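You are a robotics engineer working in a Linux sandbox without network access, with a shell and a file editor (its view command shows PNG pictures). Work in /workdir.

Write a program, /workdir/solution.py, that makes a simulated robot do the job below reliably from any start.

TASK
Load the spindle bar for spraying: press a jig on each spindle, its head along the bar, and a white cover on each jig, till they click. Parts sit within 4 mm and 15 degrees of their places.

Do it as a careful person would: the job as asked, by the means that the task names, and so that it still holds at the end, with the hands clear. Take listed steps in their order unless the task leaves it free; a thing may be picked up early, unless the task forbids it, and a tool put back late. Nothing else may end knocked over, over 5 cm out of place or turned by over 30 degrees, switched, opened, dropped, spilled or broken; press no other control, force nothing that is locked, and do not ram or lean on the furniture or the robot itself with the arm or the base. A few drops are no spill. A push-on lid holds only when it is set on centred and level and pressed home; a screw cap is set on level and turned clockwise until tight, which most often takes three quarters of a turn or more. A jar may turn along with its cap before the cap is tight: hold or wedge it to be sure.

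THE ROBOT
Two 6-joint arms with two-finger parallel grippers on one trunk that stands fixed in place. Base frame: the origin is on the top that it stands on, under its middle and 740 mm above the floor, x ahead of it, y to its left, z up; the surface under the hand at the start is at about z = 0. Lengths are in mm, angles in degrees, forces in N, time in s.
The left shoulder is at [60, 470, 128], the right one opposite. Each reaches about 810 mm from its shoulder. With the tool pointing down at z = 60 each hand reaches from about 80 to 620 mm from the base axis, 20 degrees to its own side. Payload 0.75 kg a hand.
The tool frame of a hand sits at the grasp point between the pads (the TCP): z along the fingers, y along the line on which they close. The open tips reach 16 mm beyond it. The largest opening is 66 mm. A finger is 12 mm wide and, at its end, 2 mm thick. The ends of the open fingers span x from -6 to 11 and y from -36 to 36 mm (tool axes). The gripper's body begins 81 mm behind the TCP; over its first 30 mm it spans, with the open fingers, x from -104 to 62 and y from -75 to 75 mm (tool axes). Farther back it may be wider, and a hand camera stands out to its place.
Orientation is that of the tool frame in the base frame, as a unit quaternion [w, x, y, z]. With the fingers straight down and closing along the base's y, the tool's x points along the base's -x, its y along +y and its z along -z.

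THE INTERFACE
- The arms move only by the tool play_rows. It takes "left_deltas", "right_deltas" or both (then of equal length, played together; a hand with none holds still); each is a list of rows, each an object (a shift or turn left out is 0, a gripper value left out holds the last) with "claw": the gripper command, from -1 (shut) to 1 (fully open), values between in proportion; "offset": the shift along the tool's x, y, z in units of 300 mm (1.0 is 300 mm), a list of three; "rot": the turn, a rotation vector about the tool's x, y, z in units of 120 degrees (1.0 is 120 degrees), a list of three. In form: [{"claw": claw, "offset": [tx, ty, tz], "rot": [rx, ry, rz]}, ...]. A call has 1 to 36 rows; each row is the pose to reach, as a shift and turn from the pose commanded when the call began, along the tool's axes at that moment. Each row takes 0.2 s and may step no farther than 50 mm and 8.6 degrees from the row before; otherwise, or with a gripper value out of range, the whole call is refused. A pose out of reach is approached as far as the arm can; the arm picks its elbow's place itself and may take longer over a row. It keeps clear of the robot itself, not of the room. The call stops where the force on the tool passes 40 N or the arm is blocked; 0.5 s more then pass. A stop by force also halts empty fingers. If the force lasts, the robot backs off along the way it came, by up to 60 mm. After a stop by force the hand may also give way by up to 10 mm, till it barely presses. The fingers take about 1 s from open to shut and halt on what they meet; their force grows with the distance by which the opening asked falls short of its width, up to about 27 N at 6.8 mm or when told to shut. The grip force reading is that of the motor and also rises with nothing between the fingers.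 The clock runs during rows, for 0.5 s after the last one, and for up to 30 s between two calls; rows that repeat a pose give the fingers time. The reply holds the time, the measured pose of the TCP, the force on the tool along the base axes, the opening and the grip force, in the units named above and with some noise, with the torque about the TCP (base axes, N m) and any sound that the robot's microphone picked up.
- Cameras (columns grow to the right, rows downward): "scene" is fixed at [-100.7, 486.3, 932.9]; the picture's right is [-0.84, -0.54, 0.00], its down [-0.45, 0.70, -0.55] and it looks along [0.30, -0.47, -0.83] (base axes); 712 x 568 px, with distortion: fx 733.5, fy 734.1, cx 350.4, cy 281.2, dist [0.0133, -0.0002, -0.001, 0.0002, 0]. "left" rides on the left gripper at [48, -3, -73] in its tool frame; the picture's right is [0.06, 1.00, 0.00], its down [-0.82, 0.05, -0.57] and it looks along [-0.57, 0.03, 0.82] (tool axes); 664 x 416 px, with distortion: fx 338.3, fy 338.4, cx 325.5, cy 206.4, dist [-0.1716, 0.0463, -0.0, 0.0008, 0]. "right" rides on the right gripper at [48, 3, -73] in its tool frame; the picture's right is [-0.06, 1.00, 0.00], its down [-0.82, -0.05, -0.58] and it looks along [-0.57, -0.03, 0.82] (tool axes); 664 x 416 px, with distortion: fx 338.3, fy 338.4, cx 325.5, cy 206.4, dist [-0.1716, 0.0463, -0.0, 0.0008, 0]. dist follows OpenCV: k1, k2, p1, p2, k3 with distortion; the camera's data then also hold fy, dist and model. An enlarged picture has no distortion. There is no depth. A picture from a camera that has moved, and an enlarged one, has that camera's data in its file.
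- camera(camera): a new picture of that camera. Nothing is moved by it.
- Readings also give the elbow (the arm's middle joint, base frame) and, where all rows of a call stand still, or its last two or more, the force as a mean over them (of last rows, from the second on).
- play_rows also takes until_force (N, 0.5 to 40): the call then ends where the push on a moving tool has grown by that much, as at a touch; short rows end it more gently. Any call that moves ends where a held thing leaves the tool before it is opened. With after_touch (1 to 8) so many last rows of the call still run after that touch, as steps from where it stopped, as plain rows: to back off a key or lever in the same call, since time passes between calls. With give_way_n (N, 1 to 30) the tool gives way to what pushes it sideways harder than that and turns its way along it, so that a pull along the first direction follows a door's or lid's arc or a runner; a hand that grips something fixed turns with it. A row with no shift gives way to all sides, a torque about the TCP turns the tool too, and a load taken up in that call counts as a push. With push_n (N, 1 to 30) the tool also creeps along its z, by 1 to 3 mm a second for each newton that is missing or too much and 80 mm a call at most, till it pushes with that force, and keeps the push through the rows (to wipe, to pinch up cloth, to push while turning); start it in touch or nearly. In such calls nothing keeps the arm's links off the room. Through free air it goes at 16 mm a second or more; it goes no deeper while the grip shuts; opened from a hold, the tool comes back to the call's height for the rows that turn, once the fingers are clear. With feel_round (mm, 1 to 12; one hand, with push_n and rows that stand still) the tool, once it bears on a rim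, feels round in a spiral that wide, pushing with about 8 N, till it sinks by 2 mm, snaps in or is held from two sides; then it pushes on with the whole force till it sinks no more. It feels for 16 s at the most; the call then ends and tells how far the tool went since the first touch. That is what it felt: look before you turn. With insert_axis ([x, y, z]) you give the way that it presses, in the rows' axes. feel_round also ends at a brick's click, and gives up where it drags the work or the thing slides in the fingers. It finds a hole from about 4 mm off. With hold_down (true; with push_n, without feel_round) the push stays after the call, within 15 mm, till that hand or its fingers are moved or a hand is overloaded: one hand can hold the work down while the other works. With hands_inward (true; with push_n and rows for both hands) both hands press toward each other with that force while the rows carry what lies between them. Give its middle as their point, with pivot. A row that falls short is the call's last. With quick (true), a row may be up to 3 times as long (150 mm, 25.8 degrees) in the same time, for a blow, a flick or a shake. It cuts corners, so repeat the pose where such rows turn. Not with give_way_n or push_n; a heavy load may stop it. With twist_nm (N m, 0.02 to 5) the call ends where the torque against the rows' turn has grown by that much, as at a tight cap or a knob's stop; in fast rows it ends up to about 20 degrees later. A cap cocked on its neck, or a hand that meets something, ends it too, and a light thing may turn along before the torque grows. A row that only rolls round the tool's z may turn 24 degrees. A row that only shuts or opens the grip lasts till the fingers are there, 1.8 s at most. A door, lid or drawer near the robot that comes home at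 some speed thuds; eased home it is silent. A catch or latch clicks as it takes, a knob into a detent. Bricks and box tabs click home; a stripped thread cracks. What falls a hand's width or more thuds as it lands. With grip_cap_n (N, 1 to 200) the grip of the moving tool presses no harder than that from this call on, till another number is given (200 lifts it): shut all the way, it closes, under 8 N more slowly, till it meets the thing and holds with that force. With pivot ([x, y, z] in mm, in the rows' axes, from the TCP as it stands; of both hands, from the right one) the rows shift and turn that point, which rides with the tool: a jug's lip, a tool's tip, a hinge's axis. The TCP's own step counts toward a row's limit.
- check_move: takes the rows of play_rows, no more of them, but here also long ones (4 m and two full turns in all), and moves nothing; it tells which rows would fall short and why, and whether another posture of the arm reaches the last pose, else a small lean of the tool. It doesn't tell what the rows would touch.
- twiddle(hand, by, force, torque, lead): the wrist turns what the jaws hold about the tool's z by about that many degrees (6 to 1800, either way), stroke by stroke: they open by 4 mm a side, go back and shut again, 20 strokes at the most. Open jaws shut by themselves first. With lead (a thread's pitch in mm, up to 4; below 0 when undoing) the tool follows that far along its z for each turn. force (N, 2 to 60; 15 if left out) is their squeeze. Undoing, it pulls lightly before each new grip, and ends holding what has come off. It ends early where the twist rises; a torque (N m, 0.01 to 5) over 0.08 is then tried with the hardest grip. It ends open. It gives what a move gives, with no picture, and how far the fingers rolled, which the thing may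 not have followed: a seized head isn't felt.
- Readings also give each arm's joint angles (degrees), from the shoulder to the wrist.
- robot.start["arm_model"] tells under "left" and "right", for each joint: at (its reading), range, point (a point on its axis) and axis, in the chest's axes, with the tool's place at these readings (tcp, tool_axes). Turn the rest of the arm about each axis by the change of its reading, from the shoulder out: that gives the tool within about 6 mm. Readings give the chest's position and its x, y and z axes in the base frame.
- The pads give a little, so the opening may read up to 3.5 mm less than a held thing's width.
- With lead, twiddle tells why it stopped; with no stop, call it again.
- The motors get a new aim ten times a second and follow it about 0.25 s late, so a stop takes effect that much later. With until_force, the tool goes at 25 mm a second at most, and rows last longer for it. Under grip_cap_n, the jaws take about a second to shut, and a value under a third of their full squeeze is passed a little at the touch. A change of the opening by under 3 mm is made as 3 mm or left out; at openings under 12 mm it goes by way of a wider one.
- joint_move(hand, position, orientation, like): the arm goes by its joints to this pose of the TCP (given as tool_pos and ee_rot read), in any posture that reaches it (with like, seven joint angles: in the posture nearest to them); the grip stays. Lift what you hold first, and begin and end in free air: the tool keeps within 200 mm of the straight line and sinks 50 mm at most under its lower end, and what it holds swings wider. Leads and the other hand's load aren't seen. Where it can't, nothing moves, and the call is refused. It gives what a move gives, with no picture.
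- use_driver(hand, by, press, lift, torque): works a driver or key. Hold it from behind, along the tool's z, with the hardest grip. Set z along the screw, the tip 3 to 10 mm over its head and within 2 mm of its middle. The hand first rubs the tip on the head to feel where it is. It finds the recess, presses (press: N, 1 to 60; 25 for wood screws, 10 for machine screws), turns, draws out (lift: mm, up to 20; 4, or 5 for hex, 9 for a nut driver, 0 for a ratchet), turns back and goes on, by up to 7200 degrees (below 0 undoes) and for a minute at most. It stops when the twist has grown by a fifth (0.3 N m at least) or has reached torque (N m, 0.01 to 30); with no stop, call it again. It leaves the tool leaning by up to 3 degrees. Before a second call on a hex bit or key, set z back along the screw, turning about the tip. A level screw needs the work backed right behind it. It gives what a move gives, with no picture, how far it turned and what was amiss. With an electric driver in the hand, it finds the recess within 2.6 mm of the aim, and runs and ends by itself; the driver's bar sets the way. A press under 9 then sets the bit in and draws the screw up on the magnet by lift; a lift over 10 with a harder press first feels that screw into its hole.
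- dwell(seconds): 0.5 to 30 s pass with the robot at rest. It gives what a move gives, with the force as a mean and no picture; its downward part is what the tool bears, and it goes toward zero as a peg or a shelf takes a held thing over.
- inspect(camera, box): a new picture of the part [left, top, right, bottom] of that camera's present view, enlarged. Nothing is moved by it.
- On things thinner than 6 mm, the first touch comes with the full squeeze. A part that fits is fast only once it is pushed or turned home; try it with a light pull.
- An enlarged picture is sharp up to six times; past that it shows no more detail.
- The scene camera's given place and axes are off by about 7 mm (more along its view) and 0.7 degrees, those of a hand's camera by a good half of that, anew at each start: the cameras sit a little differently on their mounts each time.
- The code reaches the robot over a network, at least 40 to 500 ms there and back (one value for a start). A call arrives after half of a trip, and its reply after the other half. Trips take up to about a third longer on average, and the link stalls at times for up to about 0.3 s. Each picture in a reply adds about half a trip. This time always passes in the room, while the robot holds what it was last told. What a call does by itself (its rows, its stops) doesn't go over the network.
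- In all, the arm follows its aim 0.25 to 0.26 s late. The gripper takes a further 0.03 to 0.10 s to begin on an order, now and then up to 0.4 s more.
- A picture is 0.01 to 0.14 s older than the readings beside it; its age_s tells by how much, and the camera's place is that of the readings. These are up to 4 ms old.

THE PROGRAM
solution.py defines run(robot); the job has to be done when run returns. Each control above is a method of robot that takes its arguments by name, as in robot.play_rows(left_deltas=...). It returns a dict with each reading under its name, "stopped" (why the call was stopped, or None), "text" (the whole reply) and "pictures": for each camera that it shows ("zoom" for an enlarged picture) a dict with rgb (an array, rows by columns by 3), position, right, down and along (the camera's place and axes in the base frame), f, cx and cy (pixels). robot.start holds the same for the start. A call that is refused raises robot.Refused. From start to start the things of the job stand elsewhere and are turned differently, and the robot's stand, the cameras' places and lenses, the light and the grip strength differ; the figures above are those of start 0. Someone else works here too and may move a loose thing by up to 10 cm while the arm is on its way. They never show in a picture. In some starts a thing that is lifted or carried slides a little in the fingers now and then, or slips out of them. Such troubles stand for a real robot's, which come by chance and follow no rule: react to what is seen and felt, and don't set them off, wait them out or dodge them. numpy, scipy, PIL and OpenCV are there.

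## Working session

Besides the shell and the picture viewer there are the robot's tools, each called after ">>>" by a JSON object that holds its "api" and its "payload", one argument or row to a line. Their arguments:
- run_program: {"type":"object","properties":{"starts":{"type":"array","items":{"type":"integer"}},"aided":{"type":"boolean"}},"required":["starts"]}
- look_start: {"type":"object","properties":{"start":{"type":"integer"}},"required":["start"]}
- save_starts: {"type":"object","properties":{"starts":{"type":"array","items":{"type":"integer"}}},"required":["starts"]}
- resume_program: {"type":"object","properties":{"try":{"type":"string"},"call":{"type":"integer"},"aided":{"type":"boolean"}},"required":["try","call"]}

Start 0 reads:
clock: 0.0
left_tool_pos: [395.3, 327.2, 214.2]
left_ee_rot: [-0.006, 0.002, 1.0, 0.004]
left_force: [0.6, -0.6, 0.9]
left_moment: [-0.01, -0.05, -0.02]
left_opening: 66.0
left_finger_force: 0.1
left_joint angles: [23.1, 1.6, 0.0, 90.8, -0.1, 88.5, 22.9]
left_elbow: [122.1, 443.1, 426.0]
right_tool_pos: [342.6, -83.3, 235.2]
right_ee_rot: [-0.005, -0.003, 1.0, -0.005]
right_force: [-0.6, 1.1, 0.8]
right_moment: [-0.02, 0.01, 0.01]
right_opening: 66.0
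right_finger_force: 0.1
right_joint angles: [53.8, 27.0, 0.0, 50.2, 0.1, 103.7, 53.4]
right_elbow: [171.9, -316.7, 368.1]
chest position: [0.0, -0.0, 128.0]
chest axes: [[1.0, 0.0, 0.0], [0.0, 1.0, 0.0], [0.0, 0.0, 1.0]]
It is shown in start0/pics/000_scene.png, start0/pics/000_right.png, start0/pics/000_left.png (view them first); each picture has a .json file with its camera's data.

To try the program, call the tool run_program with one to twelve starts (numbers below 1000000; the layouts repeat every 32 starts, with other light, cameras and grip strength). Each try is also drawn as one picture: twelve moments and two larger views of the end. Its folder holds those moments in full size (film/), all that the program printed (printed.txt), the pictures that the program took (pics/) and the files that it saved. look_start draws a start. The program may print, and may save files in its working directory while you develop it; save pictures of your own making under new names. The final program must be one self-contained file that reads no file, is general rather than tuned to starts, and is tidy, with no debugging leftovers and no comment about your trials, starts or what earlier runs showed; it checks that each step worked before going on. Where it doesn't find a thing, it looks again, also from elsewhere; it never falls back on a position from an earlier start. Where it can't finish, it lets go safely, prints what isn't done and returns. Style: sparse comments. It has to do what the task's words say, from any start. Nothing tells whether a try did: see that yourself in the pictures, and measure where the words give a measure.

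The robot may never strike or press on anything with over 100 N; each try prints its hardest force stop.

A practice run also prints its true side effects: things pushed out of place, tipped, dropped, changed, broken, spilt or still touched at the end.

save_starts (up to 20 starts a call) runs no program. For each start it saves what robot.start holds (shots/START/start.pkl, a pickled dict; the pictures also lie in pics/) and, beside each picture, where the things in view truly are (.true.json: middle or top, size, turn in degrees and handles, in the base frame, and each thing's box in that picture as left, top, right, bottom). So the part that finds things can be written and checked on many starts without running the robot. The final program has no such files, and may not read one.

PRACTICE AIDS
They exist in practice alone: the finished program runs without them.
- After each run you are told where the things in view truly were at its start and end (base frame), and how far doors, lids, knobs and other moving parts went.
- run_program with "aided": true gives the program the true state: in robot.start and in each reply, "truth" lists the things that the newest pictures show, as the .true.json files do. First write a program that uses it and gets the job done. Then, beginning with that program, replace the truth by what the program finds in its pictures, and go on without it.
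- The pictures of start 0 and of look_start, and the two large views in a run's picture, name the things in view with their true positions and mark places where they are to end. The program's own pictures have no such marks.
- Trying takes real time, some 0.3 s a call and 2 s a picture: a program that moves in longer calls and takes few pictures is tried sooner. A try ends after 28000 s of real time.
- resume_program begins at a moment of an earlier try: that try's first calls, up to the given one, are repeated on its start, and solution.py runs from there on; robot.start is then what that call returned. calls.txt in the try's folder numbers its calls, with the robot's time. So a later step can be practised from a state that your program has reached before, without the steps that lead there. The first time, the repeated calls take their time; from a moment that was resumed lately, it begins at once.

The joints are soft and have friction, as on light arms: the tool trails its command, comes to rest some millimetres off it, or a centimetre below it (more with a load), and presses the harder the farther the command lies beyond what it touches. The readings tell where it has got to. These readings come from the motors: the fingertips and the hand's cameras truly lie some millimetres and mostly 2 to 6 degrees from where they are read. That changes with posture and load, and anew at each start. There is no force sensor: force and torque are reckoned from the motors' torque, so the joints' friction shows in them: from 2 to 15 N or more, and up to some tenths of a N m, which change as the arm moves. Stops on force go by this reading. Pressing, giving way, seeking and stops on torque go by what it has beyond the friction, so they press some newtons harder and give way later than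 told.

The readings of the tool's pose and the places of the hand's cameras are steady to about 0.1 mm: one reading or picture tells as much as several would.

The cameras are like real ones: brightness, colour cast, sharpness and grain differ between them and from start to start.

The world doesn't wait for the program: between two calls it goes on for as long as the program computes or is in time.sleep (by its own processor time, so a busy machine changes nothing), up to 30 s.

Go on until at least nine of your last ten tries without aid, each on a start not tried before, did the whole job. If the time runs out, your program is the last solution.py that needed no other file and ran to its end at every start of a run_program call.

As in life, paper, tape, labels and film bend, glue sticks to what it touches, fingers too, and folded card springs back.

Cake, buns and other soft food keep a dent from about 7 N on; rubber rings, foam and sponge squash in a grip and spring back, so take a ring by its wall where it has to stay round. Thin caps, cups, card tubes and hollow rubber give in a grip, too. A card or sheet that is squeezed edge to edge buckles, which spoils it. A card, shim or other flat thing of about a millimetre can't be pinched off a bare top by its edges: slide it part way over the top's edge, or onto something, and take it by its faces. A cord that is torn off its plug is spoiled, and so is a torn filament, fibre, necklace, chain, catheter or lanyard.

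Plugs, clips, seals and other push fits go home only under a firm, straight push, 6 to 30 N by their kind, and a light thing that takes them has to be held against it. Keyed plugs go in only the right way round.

```bash
cd /workdir; ls -laR . | head -50; cat start0/pics/*.json; nproc; free -g; python3 -c "import cv2, scipy, numpy; print(cv2.__version__, scipy.__version__, numpy.__version__)"; python3 --version
```

```text
.:
total 16
drwxr-xr-x  4 agent agent 4096 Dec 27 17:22 .
drwxr-xr-x 22 root  root  4096 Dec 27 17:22 ..
drwxr-xr-x  2 agent agent 4096 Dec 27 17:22 pics
drwxr-xr-x  3 agent agent 4096 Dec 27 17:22 start0

./pics:
total 8
drwxr-xr-x 2 agent agent 4096 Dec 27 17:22 .
drwxr-xr-x 4 agent agent 4096 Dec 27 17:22 ..

./start0:
total 12
drwxr-xr-x 3 agent agent 4096 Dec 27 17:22 .
drwxr-xr-x 4 agent agent 4096 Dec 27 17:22 ..
drwxr-xr-x 2 agent agent 4096 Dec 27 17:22 pics

./start0/pics:
total 1188
drwxr-xr-x 2 agent agent   4096 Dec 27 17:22 .
drwxr-xr-x 3 agent agent   4096 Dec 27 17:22 ..
-rw-r--r-- 1 agent agent    270 Jan  1  1970 000_left.json
-rw-r--r-- 1 agent agent 308441 Jan  1  1970 000_left.png
-rw-r--r-- 1 agent agent    271 Jan  1  1970 000_right.json
-rw-r--r-- 1 agent agent 306675 Jan  1  1970 000_right.png
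-rw-r--r-- 1 agent agent    275 Jan  1  1970 000_scene.json
-rw-r--r-- 1 agent agent 573823 Jan  1  1970 000_scene.png
{"position": [348.6, 324.4, 287.7], "right": [-0.0565, 0.9984, 0.008], "down": [0.8248, 0.0422, 0.5639], "along": [0.5627, 0.0385, -0.8259], "f": 338.3, "cx": 325.5, "cy": 206.4, "fy": 338.4, "dist": [-0.1716, 0.0463, -0.0, 0.0008, 0], "model": "radial", "age_s": 0.048}{"position": [296.0, -80.5, 309.1], "right": [0.053, 0.9985, -0.0109], "down": [0.8232, -0.0375, 0.5665], "along": [0.5652, -0.0389, -0.824], "f": 338.3, "cx": 325.5, "cy": 206.4, "fy": 338.4, "dist": [-0.1716, 0.0463, -0.0, 0.0008, 0], "model": "radial", "age_s": 0.022}{"position": [-100.7, 486.3, 932.9], "right": [-0.8439, -0.5365, 0.0], "down": [-0.4472, 0.7035, -0.5523], "along": [0.2963, -0.4661, -0.8336], "f": 733.5, "cx": 350.4, "cy": 281.2, "fy": 734.1, "dist": [0.0133, -0.0002, -0.001, 0.0002, 0], "model": "radial", "age_s": 0.068}2
               total        used        free      shared  buff/cache   available
Mem:               3           0           3           0           0           3
Swap:              0           0           0
4.12.0 1.16.1 2.3.5
Python 3.13.15
```

View /workdir/start0/pics/000_scene.png

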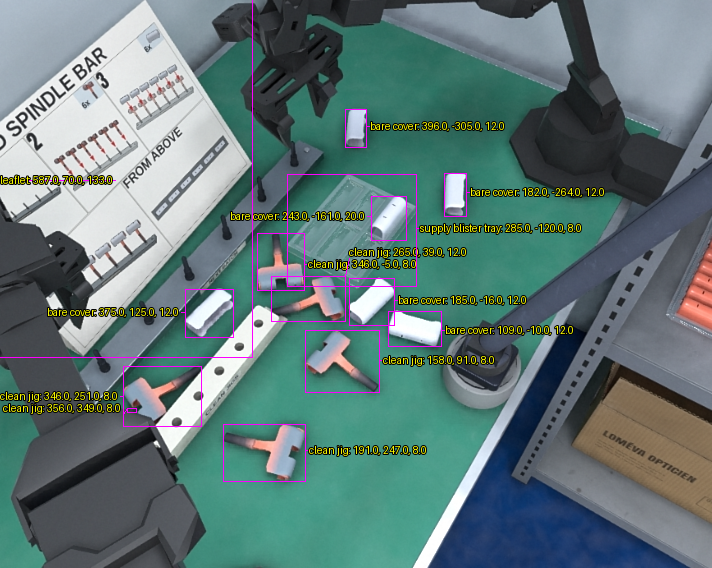

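View /workdir/start0/pics/000_right.png

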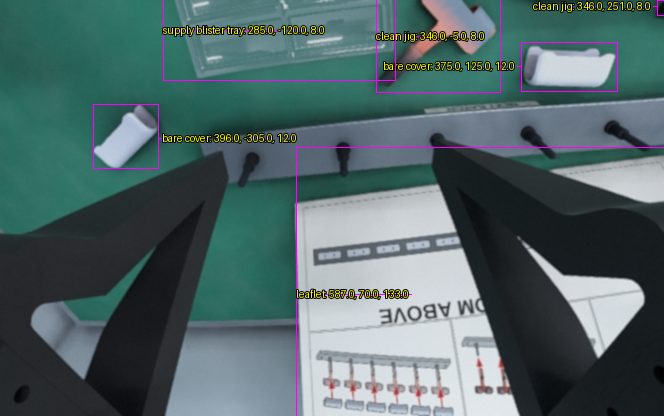

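View /workdir/start0/pics/000_left.png

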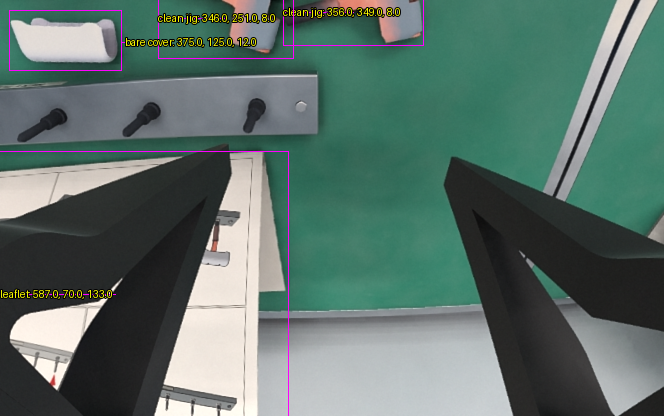

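>>> {"api": "save_starts", "payload": {
  "starts": [0,1,2,3,4,5,6,7,8,9,10,11,12,13,14,15,16,17,18,19]
}}

```text
shots/0: start.pkl, pics/000_scene.true.json, pics/000_right.true.json, pics/000_left.true.json
shots/1: start.pkl, pics/000_scene.true.json, pics/000_right.true.json, pics/000_left.true.json
shots/2: start.pkl, pics/000_scene.true.json, pics/000_right.true.json, pics/000_left.true.json
shots/3: start.pkl, pics/000_scene.true.json, pics/000_right.true.json, pics/000_left.true.json
shots/4: start.pkl, pics/000_scene.true.json, pics/000_right.true.json, pics/000_left.true.json
shots/5: start.pkl, pics/000_scene.true.json, pics/000_right.true.json, pics/000_left.true.json
shots/6: start.pkl, pics/000_scene.true.json, pics/000_right.true.json, pics/000_left.true.json
shots/7: start.pkl, pics/000_scene.true.json, pics/000_right.true.json, pics/000_left.true.json
shots/8: start.pkl, pics/000_scene.true.json, pics/000_right.true.json, pics/000_left.true.json
shots/9: start.pkl, pics/000_scene.true.json, pics/000_right.true.json, pics/000_left.true.json
shots/10: start.pkl, pics/000_scene.true.json, pics/000_right.true.json, pics/000_left.true.json
shots/11: start.pkl, pics/000_scene.true.json, pics/000_right.true.json, pics/000_left.true.json
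shots/12: start.pkl, pics/000_scene.true.json, pics/000_right.true.json, pics/000_left.true.json
shots/13: start.pkl, pics/000_scene.true.json, pics/000_right.true.json, pics/000_left.true.json
shots/14: start.pkl, pics/000_scene.true.json, pics/000_right.true.json, pics/000_left.true.json
shots/15: start.pkl, pics/000_scene.true.json, pics/000_right.true.json, pics/000_left.true.json
shots/16: start.pkl, pics/000_scene.true.json, pics/000_right.true.json, pics/000_left.true.json
shots/17: start.pkl, pics/000_scene.true.json, pics/000_right.true.json, pics/000_left.true.json
shots/18: start.pkl, pics/000_scene.true.json, pics/000_right.true.json, pics/000_left.true.json
shots/19: start.pkl, pics/000_scene.true.json, pics/000_right.true.json, pics/000_left.true.json
```

```bash
cd /workdir; ls -R shots/0; cat shots/0/pics/000_scene.true.json; echo; python3 -c "
import pickle
d=pickle.load(open('shots/0/start.pkl','rb'))
for k,v in d.items():
    if k=='pictures':
        for c,p in v.items(): print(c,{a:(b if a!='rgb' else b.shape) for a,b in p.items()})
    else: print(k,':',v)
"
```

```text
shots/0:
pics
start.pkl

shots/0/pics:
000_left.json
000_left.png
000_left.true.json
000_right.json
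000_right.png
000_right.true.json
000_scene.json
000_scene.png
000_scene.true.json
{"time_s": 0.0, "things": [{"name": "clean jig", "centre": [356.0, 349.0, 8.0], "size": [66.0, 20.0, 100.0], "yaw": -166.0, "tilt": 87, "foot_top_z": [-4.0, 21.0], "box": [127, 408, 136, 412]}, {"name": "clean jig", "centre": [158.0, 91.0, 8.0], "size": [66.0, 20.0, 100.0], "yaw": 85.0, "tilt": 87, "foot_top_z": [-4.0, 21.0], "box": [305, 330, 379, 392]}, {"name": "clean jig", "centre": [346.0, -5.0, 8.0], "size": [66.0, 20.0, 100.0], "yaw": -139.0, "tilt": 87, "foot_top_z": [-4.0, 21.0], "box": [257, 233, 304, 290]}, {"name": "clean jig", "centre": [191.0, 247.0, 8.0], "size": [66.0, 20.0, 100.0], "yaw": -73.0, "tilt": 87, "foot_top_z": [-4.0, 21.0], "box": [223, 424, 305, 481]}, {"name": "clean jig", "centre": [265.0, 39.0, 12.0], "size": [66.0, 20.0, 100.0], "yaw": -38.0, "tilt": 93, "foot_top_z": [0.0, 24.0], "box": [271, 276, 345, 321]}, {"name": "clean jig", "centre": [346.0, 251.0, 8.0], "size": [66.0, 20.0, 100.0], "yaw": 162.0, "tilt": 87, "foot_top_z": [-4.0, 21.0], "box": [123, 366, 201, 426]}, {"name": "bare cover", "centre": [109.0, -10.0, 12.0], "size": [72.0, 25.0, 31.0], "yaw": -165.0, "tilt": 90, "foot_top_z": [0.0, 25.0], "box": [388, 311, 441, 346]}, {"name": "bare cover", "centre": [375.0, 125.0, 12.0], "size": [72.0, 25.0, 31.0], "yaw": 85.0, "tilt": 90, "foot_top_z": [0.0, 25.0], "box": [185, 289, 233, 337]}, {"name": "bare cover", "centre": [185.0, -16.0, 12.0], "size": [72.0, 25.0, 31.0], "yaw": -99.0, "tilt": 90, "foot_top_z": [0.0, 25.0], "box": [349, 278, 394, 325]}, {"name": "bare cover", "centre": [396.0, -305.0, 12.0], "size": [72.0, 25.0, 31.0], "yaw": 118.0, "tilt": 90, "foot_top_z": [0.0, 25.0], "box": [345, 109, 366, 147]}, {"name": "bare cover", "centre":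 [182.0, -264.0, 12.0], "size": [72.0, 25.0, 31.0], "yaw": 116.0, "tilt": 90, "foot_top_z": [0.0, 25.0], "box": [444, 173, 466, 216]}, {"name": "bare cover", "centre": [243.0, -161.0, 20.0], "size": [72.0, 25.0, 31.0], "yaw": -90.0, "tilt": 0, "foot_top_z": [4.0, 35.0], "box": [371, 196, 406, 240]}, {"name": "supply blister tray", "centre": [285.0, -120.0, 8.0], "size": [177.0, 133.0, 15.0], "yaw": -90.0, "tilt": 0, "foot_top_z": [0.0, 15.0], "box": [287, 174, 416, 286]}, {"name": "leaflet", "centre": [587.0, 70.0, 133.0], "size": [420.0, 193.0, 265.0], "yaw": -87.0, "tilt": 0, "foot_top_z": [0.0, 265.0], "box": [-15, -1, 252, 357]}]}
stopped : None
text : clock: 0.0
left_tool_pos: [395.3, 327.2, 214.2]
left_ee_rot: [-0.006, 0.002, 1.0, 0.004]
left_force: [0.6, -0.6, 0.9]
left_moment: [-0.01, -0.05, -0.02]
left_opening: 66.0
left_finger_force: 0.1
left_joint angles: [23.1, 1.6, 0.0, 90.8, -0.1, 88.5, 22.9]
left_elbow: [122.1, 443.1, 426.0]
right_tool_pos: [342.6, -83.3, 235.2]
right_ee_rot: [-0.005, -0.003, 1.0, -0.005]
right_force: [-0.6, 1.1, 0.8]
right_moment: [-0.02, 0.01, 0.01]
right_opening: 66.0
right_finger_force: 0.1
right_joint angles: [53.8, 27.0, 0.0, 50.2, 0.1, 103.7, 53.4]
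right_elbow: [171.9, -316.7, 368.1]
chest position: [0.0, -0.0, 128.0]
chest axes: [[1.0, 0.0, 0.0], [0.0, 1.0, 0.0], [0.0, 0.0, 1.0]]
clock : 0.0
left_tool_pos : [395.3, 327.2, 214.2]
left_ee_rot : [-0.006, 0.002, 1.0, 0.004]
left_force : [0.6, -0.6, 0.9]
left_moment : [-0.01, -0.05, -0.02]
left_opening : 66.0
left_finger_force : 0.1
left_joint angles : [23.1, 1.6, 0.0, 90.8, -0.1, 88.5, 22.9]
left_elbow : [122.1, 443.1, 426.0]
right_tool_pos : [342.6, -83.3, 235.2]
right_ee_rot : [-0.005, -0.003, 1.0, -0.005]
right_force : [-0.6, 1.1, 0.8]
right_moment : [-0.02, 0.01, 0.01]
right_opening : 66.0
right_finger_force : 0.1
right_joint angles : [53.8, 27.0, 0.0, 50.2, 0.1, 103.7, 53.4]
right_elbow : [171.9, -316.7, 368.1]
chest position : [0.0, -0.0, 128.0]
chest axes : [[1.0, 0.0, 0.0], [0.0, 1.0, 0.0], [0.0, 0.0, 1.0]]
scene {'position': array([-100.7,  486.3,  932.9]), 'right': array([-0.8439, -0.5365,  0.    ]), 'down': array([-0.4472,  0.7035, -0.5523]), 'along': array([ 0.2963, -0.4661, -0.8336]), 'f': 733.5, 'cx': 350.4, 'cy': 281.2, 'fy': 734.1, 'dist': array([ 0.0133, -0.0002, -0.001 ,  0.0002,  0.    ]), 'model': 'radial', 'age_s': 0.068, 'rgb': (568, 712, 3)}
right {'position': array([296. , -80.5, 309.1]), 'right': array([ 0.053 ,  0.9985, -0.0109]), 'down': array([ 0.8232, -0.0375,  0.5665]), 'along': array([ 0.5652, -0.0389, -0.824 ]), 'f': 338.3, 'cx': 325.5, 'cy': 206.4, 'fy': 338.4, 'dist': array([-0.1716,  0.0463, -0.    ,  0.0008,  0.    ]), 'model': 'radial', 'age_s': 0.022, 'rgb': (416, 664, 3)}
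left {'position': array([348.6, 324.4, 287.7]), 'right': array([-0.0565,  0.9984,  0.008 ]), 'down': array([0.8248, 0.0422, 0.5639]), 'along': array([ 0.5627,  0.0385, -0.8259]), 'f': 338.3, 'cx': 325.5, 'cy': 206.4, 'fy': 338.4, 'dist': array([-0.1716,  0.0463, -0.    ,  0.0008,  0.    ]), 'model': 'radial', 'age_s': 0.048, 'rgb': (416, 664, 3)}
arm_model : {'left': {'at': [23.11, 1.57, 0.0, 90.82, -0.05, 88.49, 22.89], 'range': [[-175.0, 175.0], [-104.0, 70.0], [0.0, 0.0], [2.0, 178.0], [-175.0, 175.0], [-105.0, 126.0], [-175.0, 175.0]], 'point': [[60.0, 470.0, -48.0], [60.0, 470.0, 0.0], [60.0, 470.0, 0.0], [122.3, 443.4, 298.3], [306.1, 365.0, 290.0], [398.0, 325.7, 285.8], [396.6, 326.5, 181.1]], 'axis': [[0.0, 0.0, -1.0], [0.3926, 0.9197, 0.0], [0.0, 0.0, 0.0], [0.3926, 0.9197, 0.0], [-0.9189, 0.3922, 0.0417], [0.3926, 0.9197, 0.001], [0.0137, -0.0069, 0.9999]], 'slides': [False, False, False, False, False, False, False], 'tcp': [395.3, 327.1, 86.1], 'tool_axes': [[-0.9999, 0.0032, 0.0129], [0.0033, 1.0, 0.0069], [-0.0129, 0.0069, -0.9999]]}, 'right': {'at': [53.78, 27.0, 0.0, 50.17, 0.14, 103.68, 53.39], 'range': [[-175.0, 175.0], [-104.0, 70.0], [0.0, 0.0], [2.0, 178.0], [-175.0, 175.0], [-105.0, 126.0], [-175.0, 175.0]], 'point': [[60.0, -470.0, -48.0], [60.0, -470.0, 0.0], [60.0, -470.0, 0.0], [171.8, -317.3, 240.3], [287.0, -160.0, 284.7], [344.6, -81.3, 307.0], [343.5, -82.4, 202.2]], 'axis': [[0.0, 0.0, 1.0], [-0.8068, 0.5909, 0.0], [0.0, 0.0, 0.0], [-0.8068, 0.5909, 0.0], [0.5761, 0.7866, 0.2222], [-0.8071, 0.5904, 0.0024], [-0.0106, -0.0105, -0.9999]], 'slides': [False, False, False, False, False, False, False], 'tcp': [342.6, -83.4, 107.2], 'tool_axes': [[-0.9999, -0.0065, 0.0099], [-0.0066, 0.9999, -0.0104], [-0.0098, -0.0105, -0.9999]]}}
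```

View /workdir/shots/0/pics/000_scene.png

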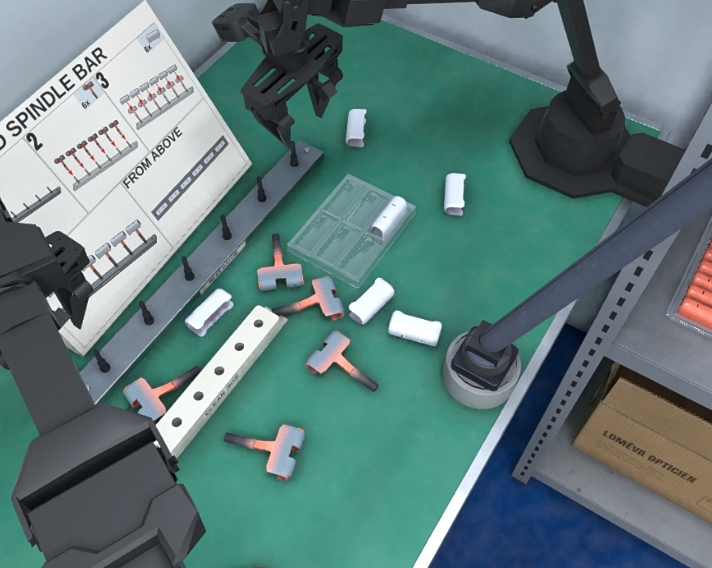

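>>> {"api": "save_starts", "payload": {
  "starts": [20,21,22,23,24,25,26,27,28,29,30,31]
}}

```text
shots/20: start.pkl, pics/000_scene.true.json, pics/000_right.true.json, pics/000_left.true.json
shots/21: start.pkl, pics/000_scene.true.json, pics/000_right.true.json, pics/000_left.true.json
shots/22: start.pkl, pics/000_scene.true.json, pics/000_right.true.json, pics/000_left.true.json
shots/23: start.pkl, pics/000_scene.true.json, pics/000_right.true.json, pics/000_left.true.json
shots/24: start.pkl, pics/000_scene.true.json, pics/000_right.true.json, pics/000_left.true.json
shots/25: start.pkl, pics/000_scene.true.json, pics/000_right.true.json, pics/000_left.true.json
shots/26: start.pkl, pics/000_scene.true.json, pics/000_right.true.json, pics/000_left.true.json
shots/27: start.pkl, pics/000_scene.true.json, pics/000_right.true.json, pics/000_left.true.json
shots/28: start.pkl, pics/000_scene.true.json, pics/000_right.true.json, pics/000_left.true.json
shots/29: start.pkl, pics/000_scene.true.json, pics/000_right.true.json, pics/000_left.true.json
shots/30: start.pkl, pics/000_scene.true.json, pics/000_right.true.json, pics/000_left.true.json
shots/31: start.pkl, pics/000_scene.true.json, pics/000_right.true.json, pics/000_left.true.json
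```

```bash
cd /workdir; mkdir -p v; cat > mont.py <<'E'
import sys, cv2, numpy as np
def mont(files, cols, out, scale=1.0, labels=None):
    ims=[cv2.imread(f) if isinstance(f,str) else f for f in files]
    ims=[cv2.resize(i,None,fx=scale,fy=scale,interpolation=cv2.INTER_AREA if scale<1 else cv2.INTER_CUBIC) for i in ims]
    h=max(i.shape[0] for i in ims); w=max(i.shape[1] for i in ims)
    rows=(len(ims)+cols-1)//cols
    M=np.zeros((rows*h,cols*w,3),np.uint8)
    for k,i in enumerate(ims):
        i=i.copy()
        if labels: cv2.putText(i,str(labels[k]),(5,20),0,0.6,(0,255,255),2)
        M[k//cols*h:k//cols*h+i.shape[0],k%cols*w:k%cols*w+i.shape[1]]=i
    cv2.imwrite(out,M)
E
python3 -c "
from mont import *
for a in range(0,32,6):
    s=list(range(a+1,min(a+7,32)))
    if s: mont([f'shots/{i}/pics/000_scene.png' for i in s],3,f'v/m{a}.png',0.9,s)
"
python3 -c "
import json
for s in range(32):
    t=json.load(open(f'shots/{s}/pics/000_scene.true.json'))['things']
    print('--',s, json.load(open(f'shots/{s}/pics/000_scene.json'))['position'])
    print('  '+' | '.join(f\"{x['name'].split()[-1]} {[int(c) for c in x['centre']]} y{int(x['yaw'])} t{x['tilt']}\" for x in t))
" | cut -c1-700 | head -24
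```

```text
-- 0 [-100.7, 486.3, 932.9]
  jig [356, 349, 8] y-166 t87 | jig [158, 91, 8] y85 t87 | jig [346, -5, 8] y-139 t87 | jig [191, 247, 8] y-73 t87 | jig [265, 39, 12] y-38 t93 | jig [346, 251, 8] y162 t87 | cover [109, -10, 12] y-165 t90 | cover [375, 125, 12] y85 t90 | cover [185, -16, 12] y-99 t90 | cover [396, -305, 12] y118 t90 | cover [182, -264, 12] y116 t90 | cover [243, -161, 20] y-90 t0 | tray [285, -120, 8] y-90 t0 | leaflet [587, 70, 133] y-87 t0
-- 1 [-314.9, 644.0, 1129.4]
  jig [435, 311, 19] y141 t103 | jig [298, 408, 9] y118 t89 | jig [259, 416, 8] y31 t87 | jig [365, 166, 15] y-55 t80 | jig [370, 333, 8] y128 t87 | jig [157, 2, 8] y-167 t87 | cover [385, 53, 12] y83 t90 | cover [327, -161, 20] y-90 t0 | cover [302, -289, 12] y92 t90 | cover [231, -298, 12] y123 t90 | cover [213, 188, 12] y-63 t90 | cover [243, -161, 20] y-90 t0 | tray [285, -120, 8] y-90 t0 | leaflet [599, -10, 133] y-92 t0
-- 2 [-337.8, 589.6, 591.6]
  jig [434, 204, 30] y-95 t99 | jig [441, 358, 50] y-149 t180 | jig [376, 35, 8] y-162 t87 | jig [189, 19, 8] y-26 t87 | jig [142, 289, 8] y62 t87 | jig [375, 124, 15] y134 t79 | cover [162, 57, 12] y-122 t90 | cover [177, -88, 12] y-101 t90 | cover [285, 12, 12] y94 t90 | cover [335, -194, 20] y-86 t0 | cover [219, -227, 12] y84 t90 | cover [293, -197, 20] y-86 t0 | tray [332, -153, 8] y-86 t0 | leaflet [588, 62, 133] y-86 t0
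-- 3 [-471.7, 1008.4, 1435.8]
  jig [257, 323, 8] y77 t87 | jig [302, 439, 8] y35 t87 | jig [138, 328, 8] y26 t87 | jig [124, 159, 8] y4 t87 | jig [335, 173, 8] y-16 t87 | jig [187, 74, 8] y-147 t87 | cover [272, -297, 12] y100 t90 | cover [97, -31, 12] y104 t90 | cover [192, -279, 12] y-171 t90 | cover [340, -325, 12] y64 t90 | cover [46, -137, 12] y-61 t90 | cover [202, -44, 12] y95 t90 | tray [235, -170, 8] y-90 t0 | leaflet [566, -70, 133] y-90 t0
-- 4 [-152.1, 171.2, 1015.5]
  jig [409, 169, 47] y-92 t155 | jig [106, 164, 9] y119 t86 | jig [112, 137, 11] y-153 t91 | jig [205, 134, 19] y173 t75 | jig [144, -9, 8] y91 t87 | jig [443, 365, 8] y-64 t87 | cover [319, 80, 12] y-168 t90 | cover [360, -303, 12] y-35 t90 | cover [69, -222, 12] y110 t90 | cover [113, -100, 12] y119 t90 | cover [291, -21, 12] y-96 t90 | cover [155, -291, 12] y-64 t90 | leaflet [522, -35, 133] y-92 t0 | tray [235, -170, 8] y-90 t0
-- 5 [-349.2, 614.3, 517.8]
  jig [317, 159, 15] y-27 t83 | jig [114, 244, 28] y71 t119 | jig [357, 304, 8] y-96 t87 | jig [174, 169, 9] y155 t88 | jig [155, 249, 8] y94 t87 | jig [231, -38, 8] y-102 t87 | cover [324, -3, 12] y65 t90 | cover [34, -210, 12] y-9 t90 | cover [113, 52, 12] y-174 t90 | cover [91, -70, 12] y-104 t90 | cover [339, -150, 12] y85 t90 | cover [175, -315, 12] y-7 t90 | leaflet [549, -49, 133] y-96 t0 | tray [235, -170, 8] y-90 t0
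-- 6 [-1100.8, 1384.0, 1370.1]
  jig [383, 266, 8] y-165 t87 | jig [285, 460, 8] y43 t87 | jig [160, 176, 8] y115 t87 | jig [367, 153, 8] y-24 t87 | jig [169, 310, 8] y93 t87 | jig [247, 89, 8] y15 t87 | cover [191, -40, 12] y-60 t90 | cover [124, 55, 12] y59 t90 | cover [276, -6, 12] y-179 t90 | cover [370, 14, 12] y-160 t90 | cover [87, -110, 12] y171 t90 | cover [281, -208, 20] y-97 t0 | leaflet [577, 90, 133] y-89 t0 | tray [328, -174, 8] y-97 t0
-- 7 [-141.2, -14.9, 1017.2]
  jig [252, 311, 8] y-179 t87 | jig [192, 26, 8] y-161 t87 | jig [126, -130, 9] y-136 t88 | jig [389, 317, 8] y110 t87 | jig [281, 375, 8] y68 t87 | jig [134, 197, 8] y38 t87 | cover [224, 206, 12] y107 t90 | cover [268, -376, 12] y86 t90 | cover [373, 14, 12] y-67 t90 | cover [421, -324, 12] y62 t90 | cover [299, -8, 15] y127 t90 | cover [148, -167, 12] y-4 t90 | tray [285, -170, 8] y-90 t0 | leaflet [563, -56, 133] y-90 t0
-- 8 [-154.8, 169.5, 1448.0]
  jig [245, 361, 8] y160 t87 | jig [168, 199, 8] y8 t87 | jig [357, 212, 9] y-2 t89 | jig [381, 44, 8] y-12 t87 | jig [402, 285, 50] y-149 t0 | jig [382, 148, 18] y127 t77 | cover [114, 95, 12] y-171 t90 | cover [477, -297, 12] y-145 t90 | cover [243, 0, 12] y-7 t90 | cover [107, -12, 12] y-160 t90 | cover [131, -211, 12] y-74 t90 | cover [215, 66, 12] y11 t90 | tray [285, -120, 8] y-90 t0 | leaflet [582, 85, 133] y-97 t0
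-- 9 [-202.1, -351.1, 831.3]
  jig [380, 366, 8] y-77 t87 | jig [373, 156, 8] y3 t87 | jig [198, 141, 8] y19 t87 | jig [381, 25, 8] y-14 t87 | jig [321, 366, 11] y-165 t92 | cover [366, -290, 12] y-178 t90 | cover [262, 26, 12] y-118 t90 | cover [285, -79, 20] y-90 t0 | cover [352, -225, 12] y-164 t90 | cover [146, 29, 12] y-26 t90 | cover [106, -82, 12] y-83 t90 | tray [285, -120, 8] y-90 t0 | leaflet [579, 107, 133] y-96 t0
-- 10 [-346.1, 440.4, 746.4]
  jig [330, 323, 10] y-58 t90 | jig [298, 255, 30] y-34 t90 | jig [329, 74, 10] y23 t90 | jig [320, 164, 15] y119 t80 | jig [172, 299, 8] y-72 t87 | jig [273, 39, 8] y-81 t87 | cover [134, 121, 12] y-97 t90 | cover [121, -131, 12] y-21 t90 | cover [128, -39, 12] y101 t90 | cover [205, 17, 12] y-64 t90 | cover [255, -309, 12] y158 t90 | cover [115, -226, 12] y-68 t90 | tray [235, -120, 8] y-90 t0 | leaflet [547, 14, 133] y-85 t0
-- 11 [-363.2, 480.8, 664.7]
  jig [145, -11, 8] y77 t87 | jig [159, 77, 8] y67 t87 | jig [166, 249, 8] y-109 t87 | jig [175, 325, 8] y176 t87 | jig [459, -121, 44] y93 t146 | jig [53, -167, 8] y-168 t87 | cover [338, -350, 12] y-148 t90 | cover [116, -321, 12] y170 t90 | cover [66, 133, 12] y-46 t90 | cover [222, -26, 12] y-94 t90 | cover [193, -129, 20] y-90 t0 | cover [302, -27, 12] y149 t90 | tray [235, -170, 8] y-90 t0 | leaflet [537, 16, 133] y-87 t0
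```

View /workdir/v/m0.png

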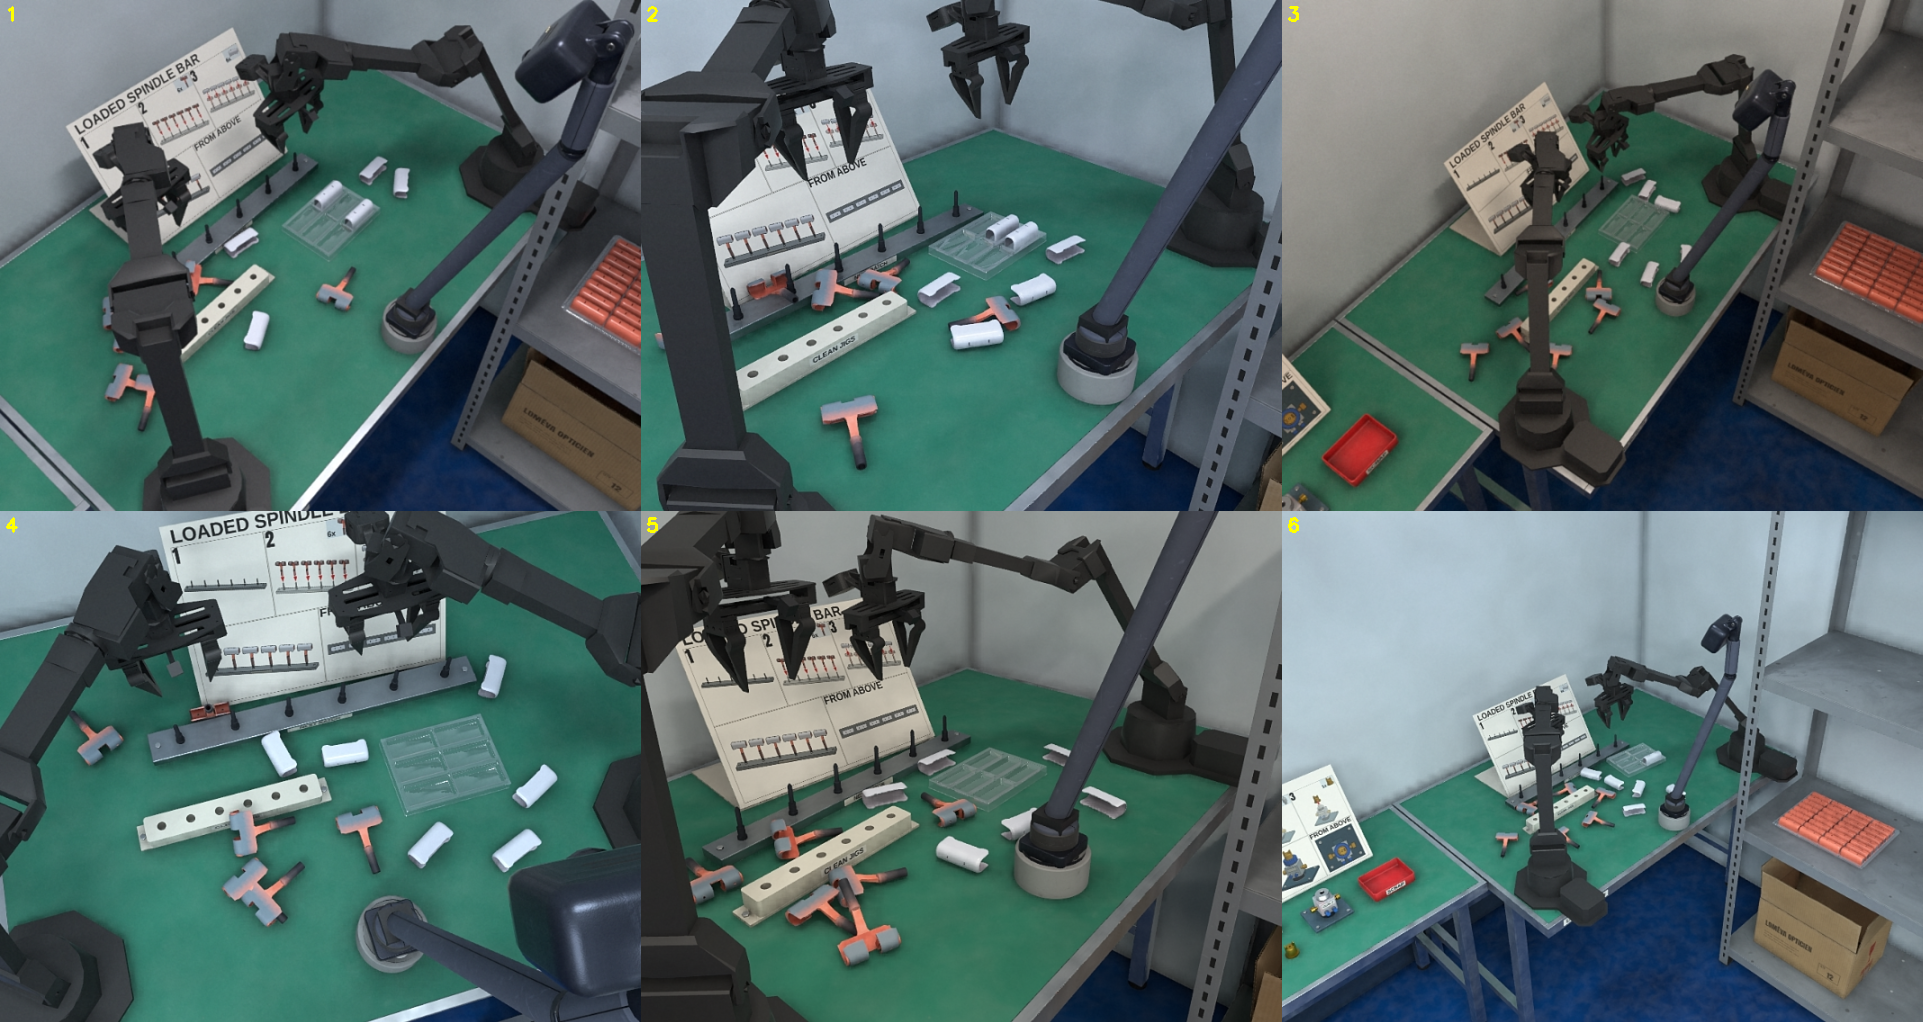

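View /workdir/v/m6.png

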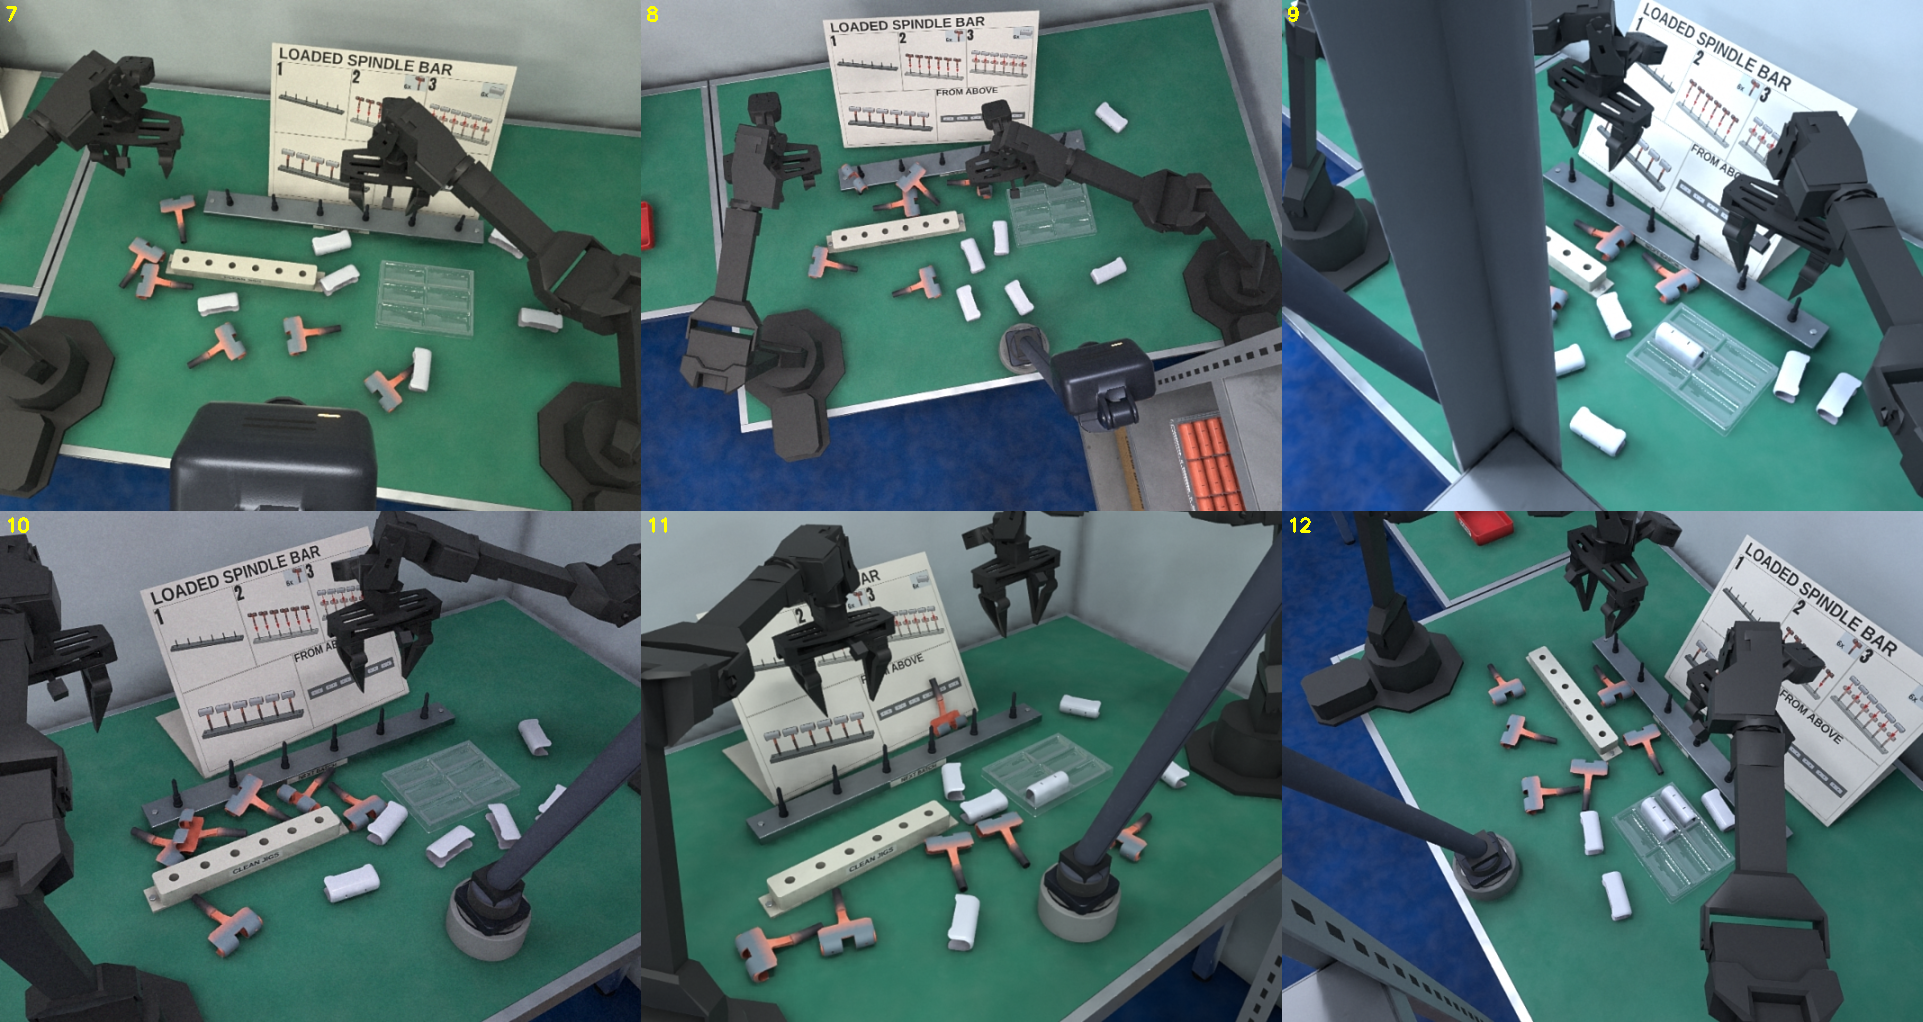

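```bash
cd /workdir; python3 -c "
from mont import *
s=list(range(13,25)); mont([f'shots/{i}/pics/000_scene.png' for i in s],4,f'v/m12.png',0.68,s)
s=list(range(25,32)); mont([f'shots/{i}/pics/000_scene.png' for i in s],4,f'v/m24.png',0.68,s)
"
python3 -c "
import json
for s in range(32):
    T={}
    for c in ('scene','left','right'):
      for x in json.load(open(f'shots/{s}/pics/000_{c}.true.json'))['things']: T[(x['name'],tuple(x['centre']))]=x
    t=list(T.values())
    nj=sum('jig' in x['name'] for x in t); nc=sum('cover' in x['name'] for x in t)
    print(s,nj,nc,'  '+' | '.join(f\"{x['name'].split()[-1]} {[int(c) for c in x['centre']]} y{int(x['yaw'])} t{x['tilt']}\" for x in t if ('jig' in x['name'] and (abs(x['tilt']-87)>6 or x['centre'][2]>13)) or ('cover' in x['name'] and not (x['tilt']==90 and x['centre'][2]==12)) or not any(w in x['name'] for w in ('jig','cover','tray','leaflet'))))
"
```

```text
0 6 6   cover [243, -161, 20] y-90 t0
1 6 6   jig [435, 311, 19] y141 t103 | jig [365, 166, 15] y-55 t80 | cover [327, -161, 20] y-90 t0 | cover [243, -161, 20] y-90 t0
2 6 6   jig [434, 204, 30] y-95 t99 | jig [441, 358, 50] y-149 t180 | jig [375, 124, 15] y134 t79 | cover [335, -194, 20] y-86 t0 | cover [293, -197, 20] y-86 t0
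3 6 6   
4 6 6   jig [409, 169, 47] y-92 t155 | jig [205, 134, 19] y173 t75
5 6 6   jig [317, 159, 15] y-27 t83 | jig [114, 244, 28] y71 t119
6 6 6   cover [281, -208, 20] y-97 t0
7 6 6   cover [299, -8, 15] y127 t90
8 6 6   jig [402, 285, 50] y-149 t0 | jig [382, 148, 18] y127 t77
9 5 6   cover [285, -79, 20] y-90 t0
10 6 6   jig [298, 255, 30] y-34 t90 | jig [320, 164, 15] y119 t80
11 6 6   jig [459, -121, 44] y93 t146 | cover [193, -129, 20] y-90 t0
12 6 6   cover [327, -79, 20] y-90 t0 | cover [285, -79, 20] y-90 t0
13 6 6   jig [401, 155, 33] y171 t90 | cover [256, -159, 20] y-89 t0
14 6 6   jig [245, 60, 55] y0 t0
15 6 6   jig [377, 300, 16] y118 t79
16 6 6   cover [277, -79, 20] y-90 t0
17 6 5   jig [358, 186, 22] y44 t82
18 6 6   jig [378, 206, 15] y-36 t79
19 6 6   jig [236, 110, 40] y-40 t90 | jig [172, 210, 22] y-54 t86
20 6 6   jig [353, 367, 31] y168 t124 | jig [295, 104, 55] y-3 t0 | cover [243, -211, 20] y-90 t0
21 6 6   jig [463, 158, 43] y92 t144 | cover [235, -129, 20] y-90 t0
22 6 6   jig [415, 253, 35] y48 t52 | jig [419, 109, 29] y73 t62
23 6 6   jig [493, 21, 45] y85 t148 | cover [327, -79, 20] y-90 t0
24 6 6   jig [367, 178, 19] y-88 t103 | cover [193, -210, 20] y-90 t0
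25 6 6   jig [424, 406, 19] y-8 t103 | cover [285, -160, 20] y-90 t0 | cover [323, 71, 17] y-142 t90
26 6 6   jig [397, 258, 18] y113 t76
27 5 6   jig [312, 79, 33] y-174 t127 | cover [243, -79, 20] y-90 t0
28 6 5   jig [468, 173, 29] y147 t84 | cover [285, -211, 20] y-90 t0
29 6 6   cover [245, -202, 20] y-89 t0 | cover [202, -121, 20] y-89 t0 | cover [203, -202, 20] y-89 t0
30 6 6   jig [284, 295, 40] y-16 t90 | cover [327, -79, 20] y-90 t0
31 6 6   jig [345, 241, 14] y-9 t81 | jig [319, 372, 19] y-55 t104 | jig [345, -114, 26] y-117 t90 | cover [235, -210, 20] y-90 t0
```

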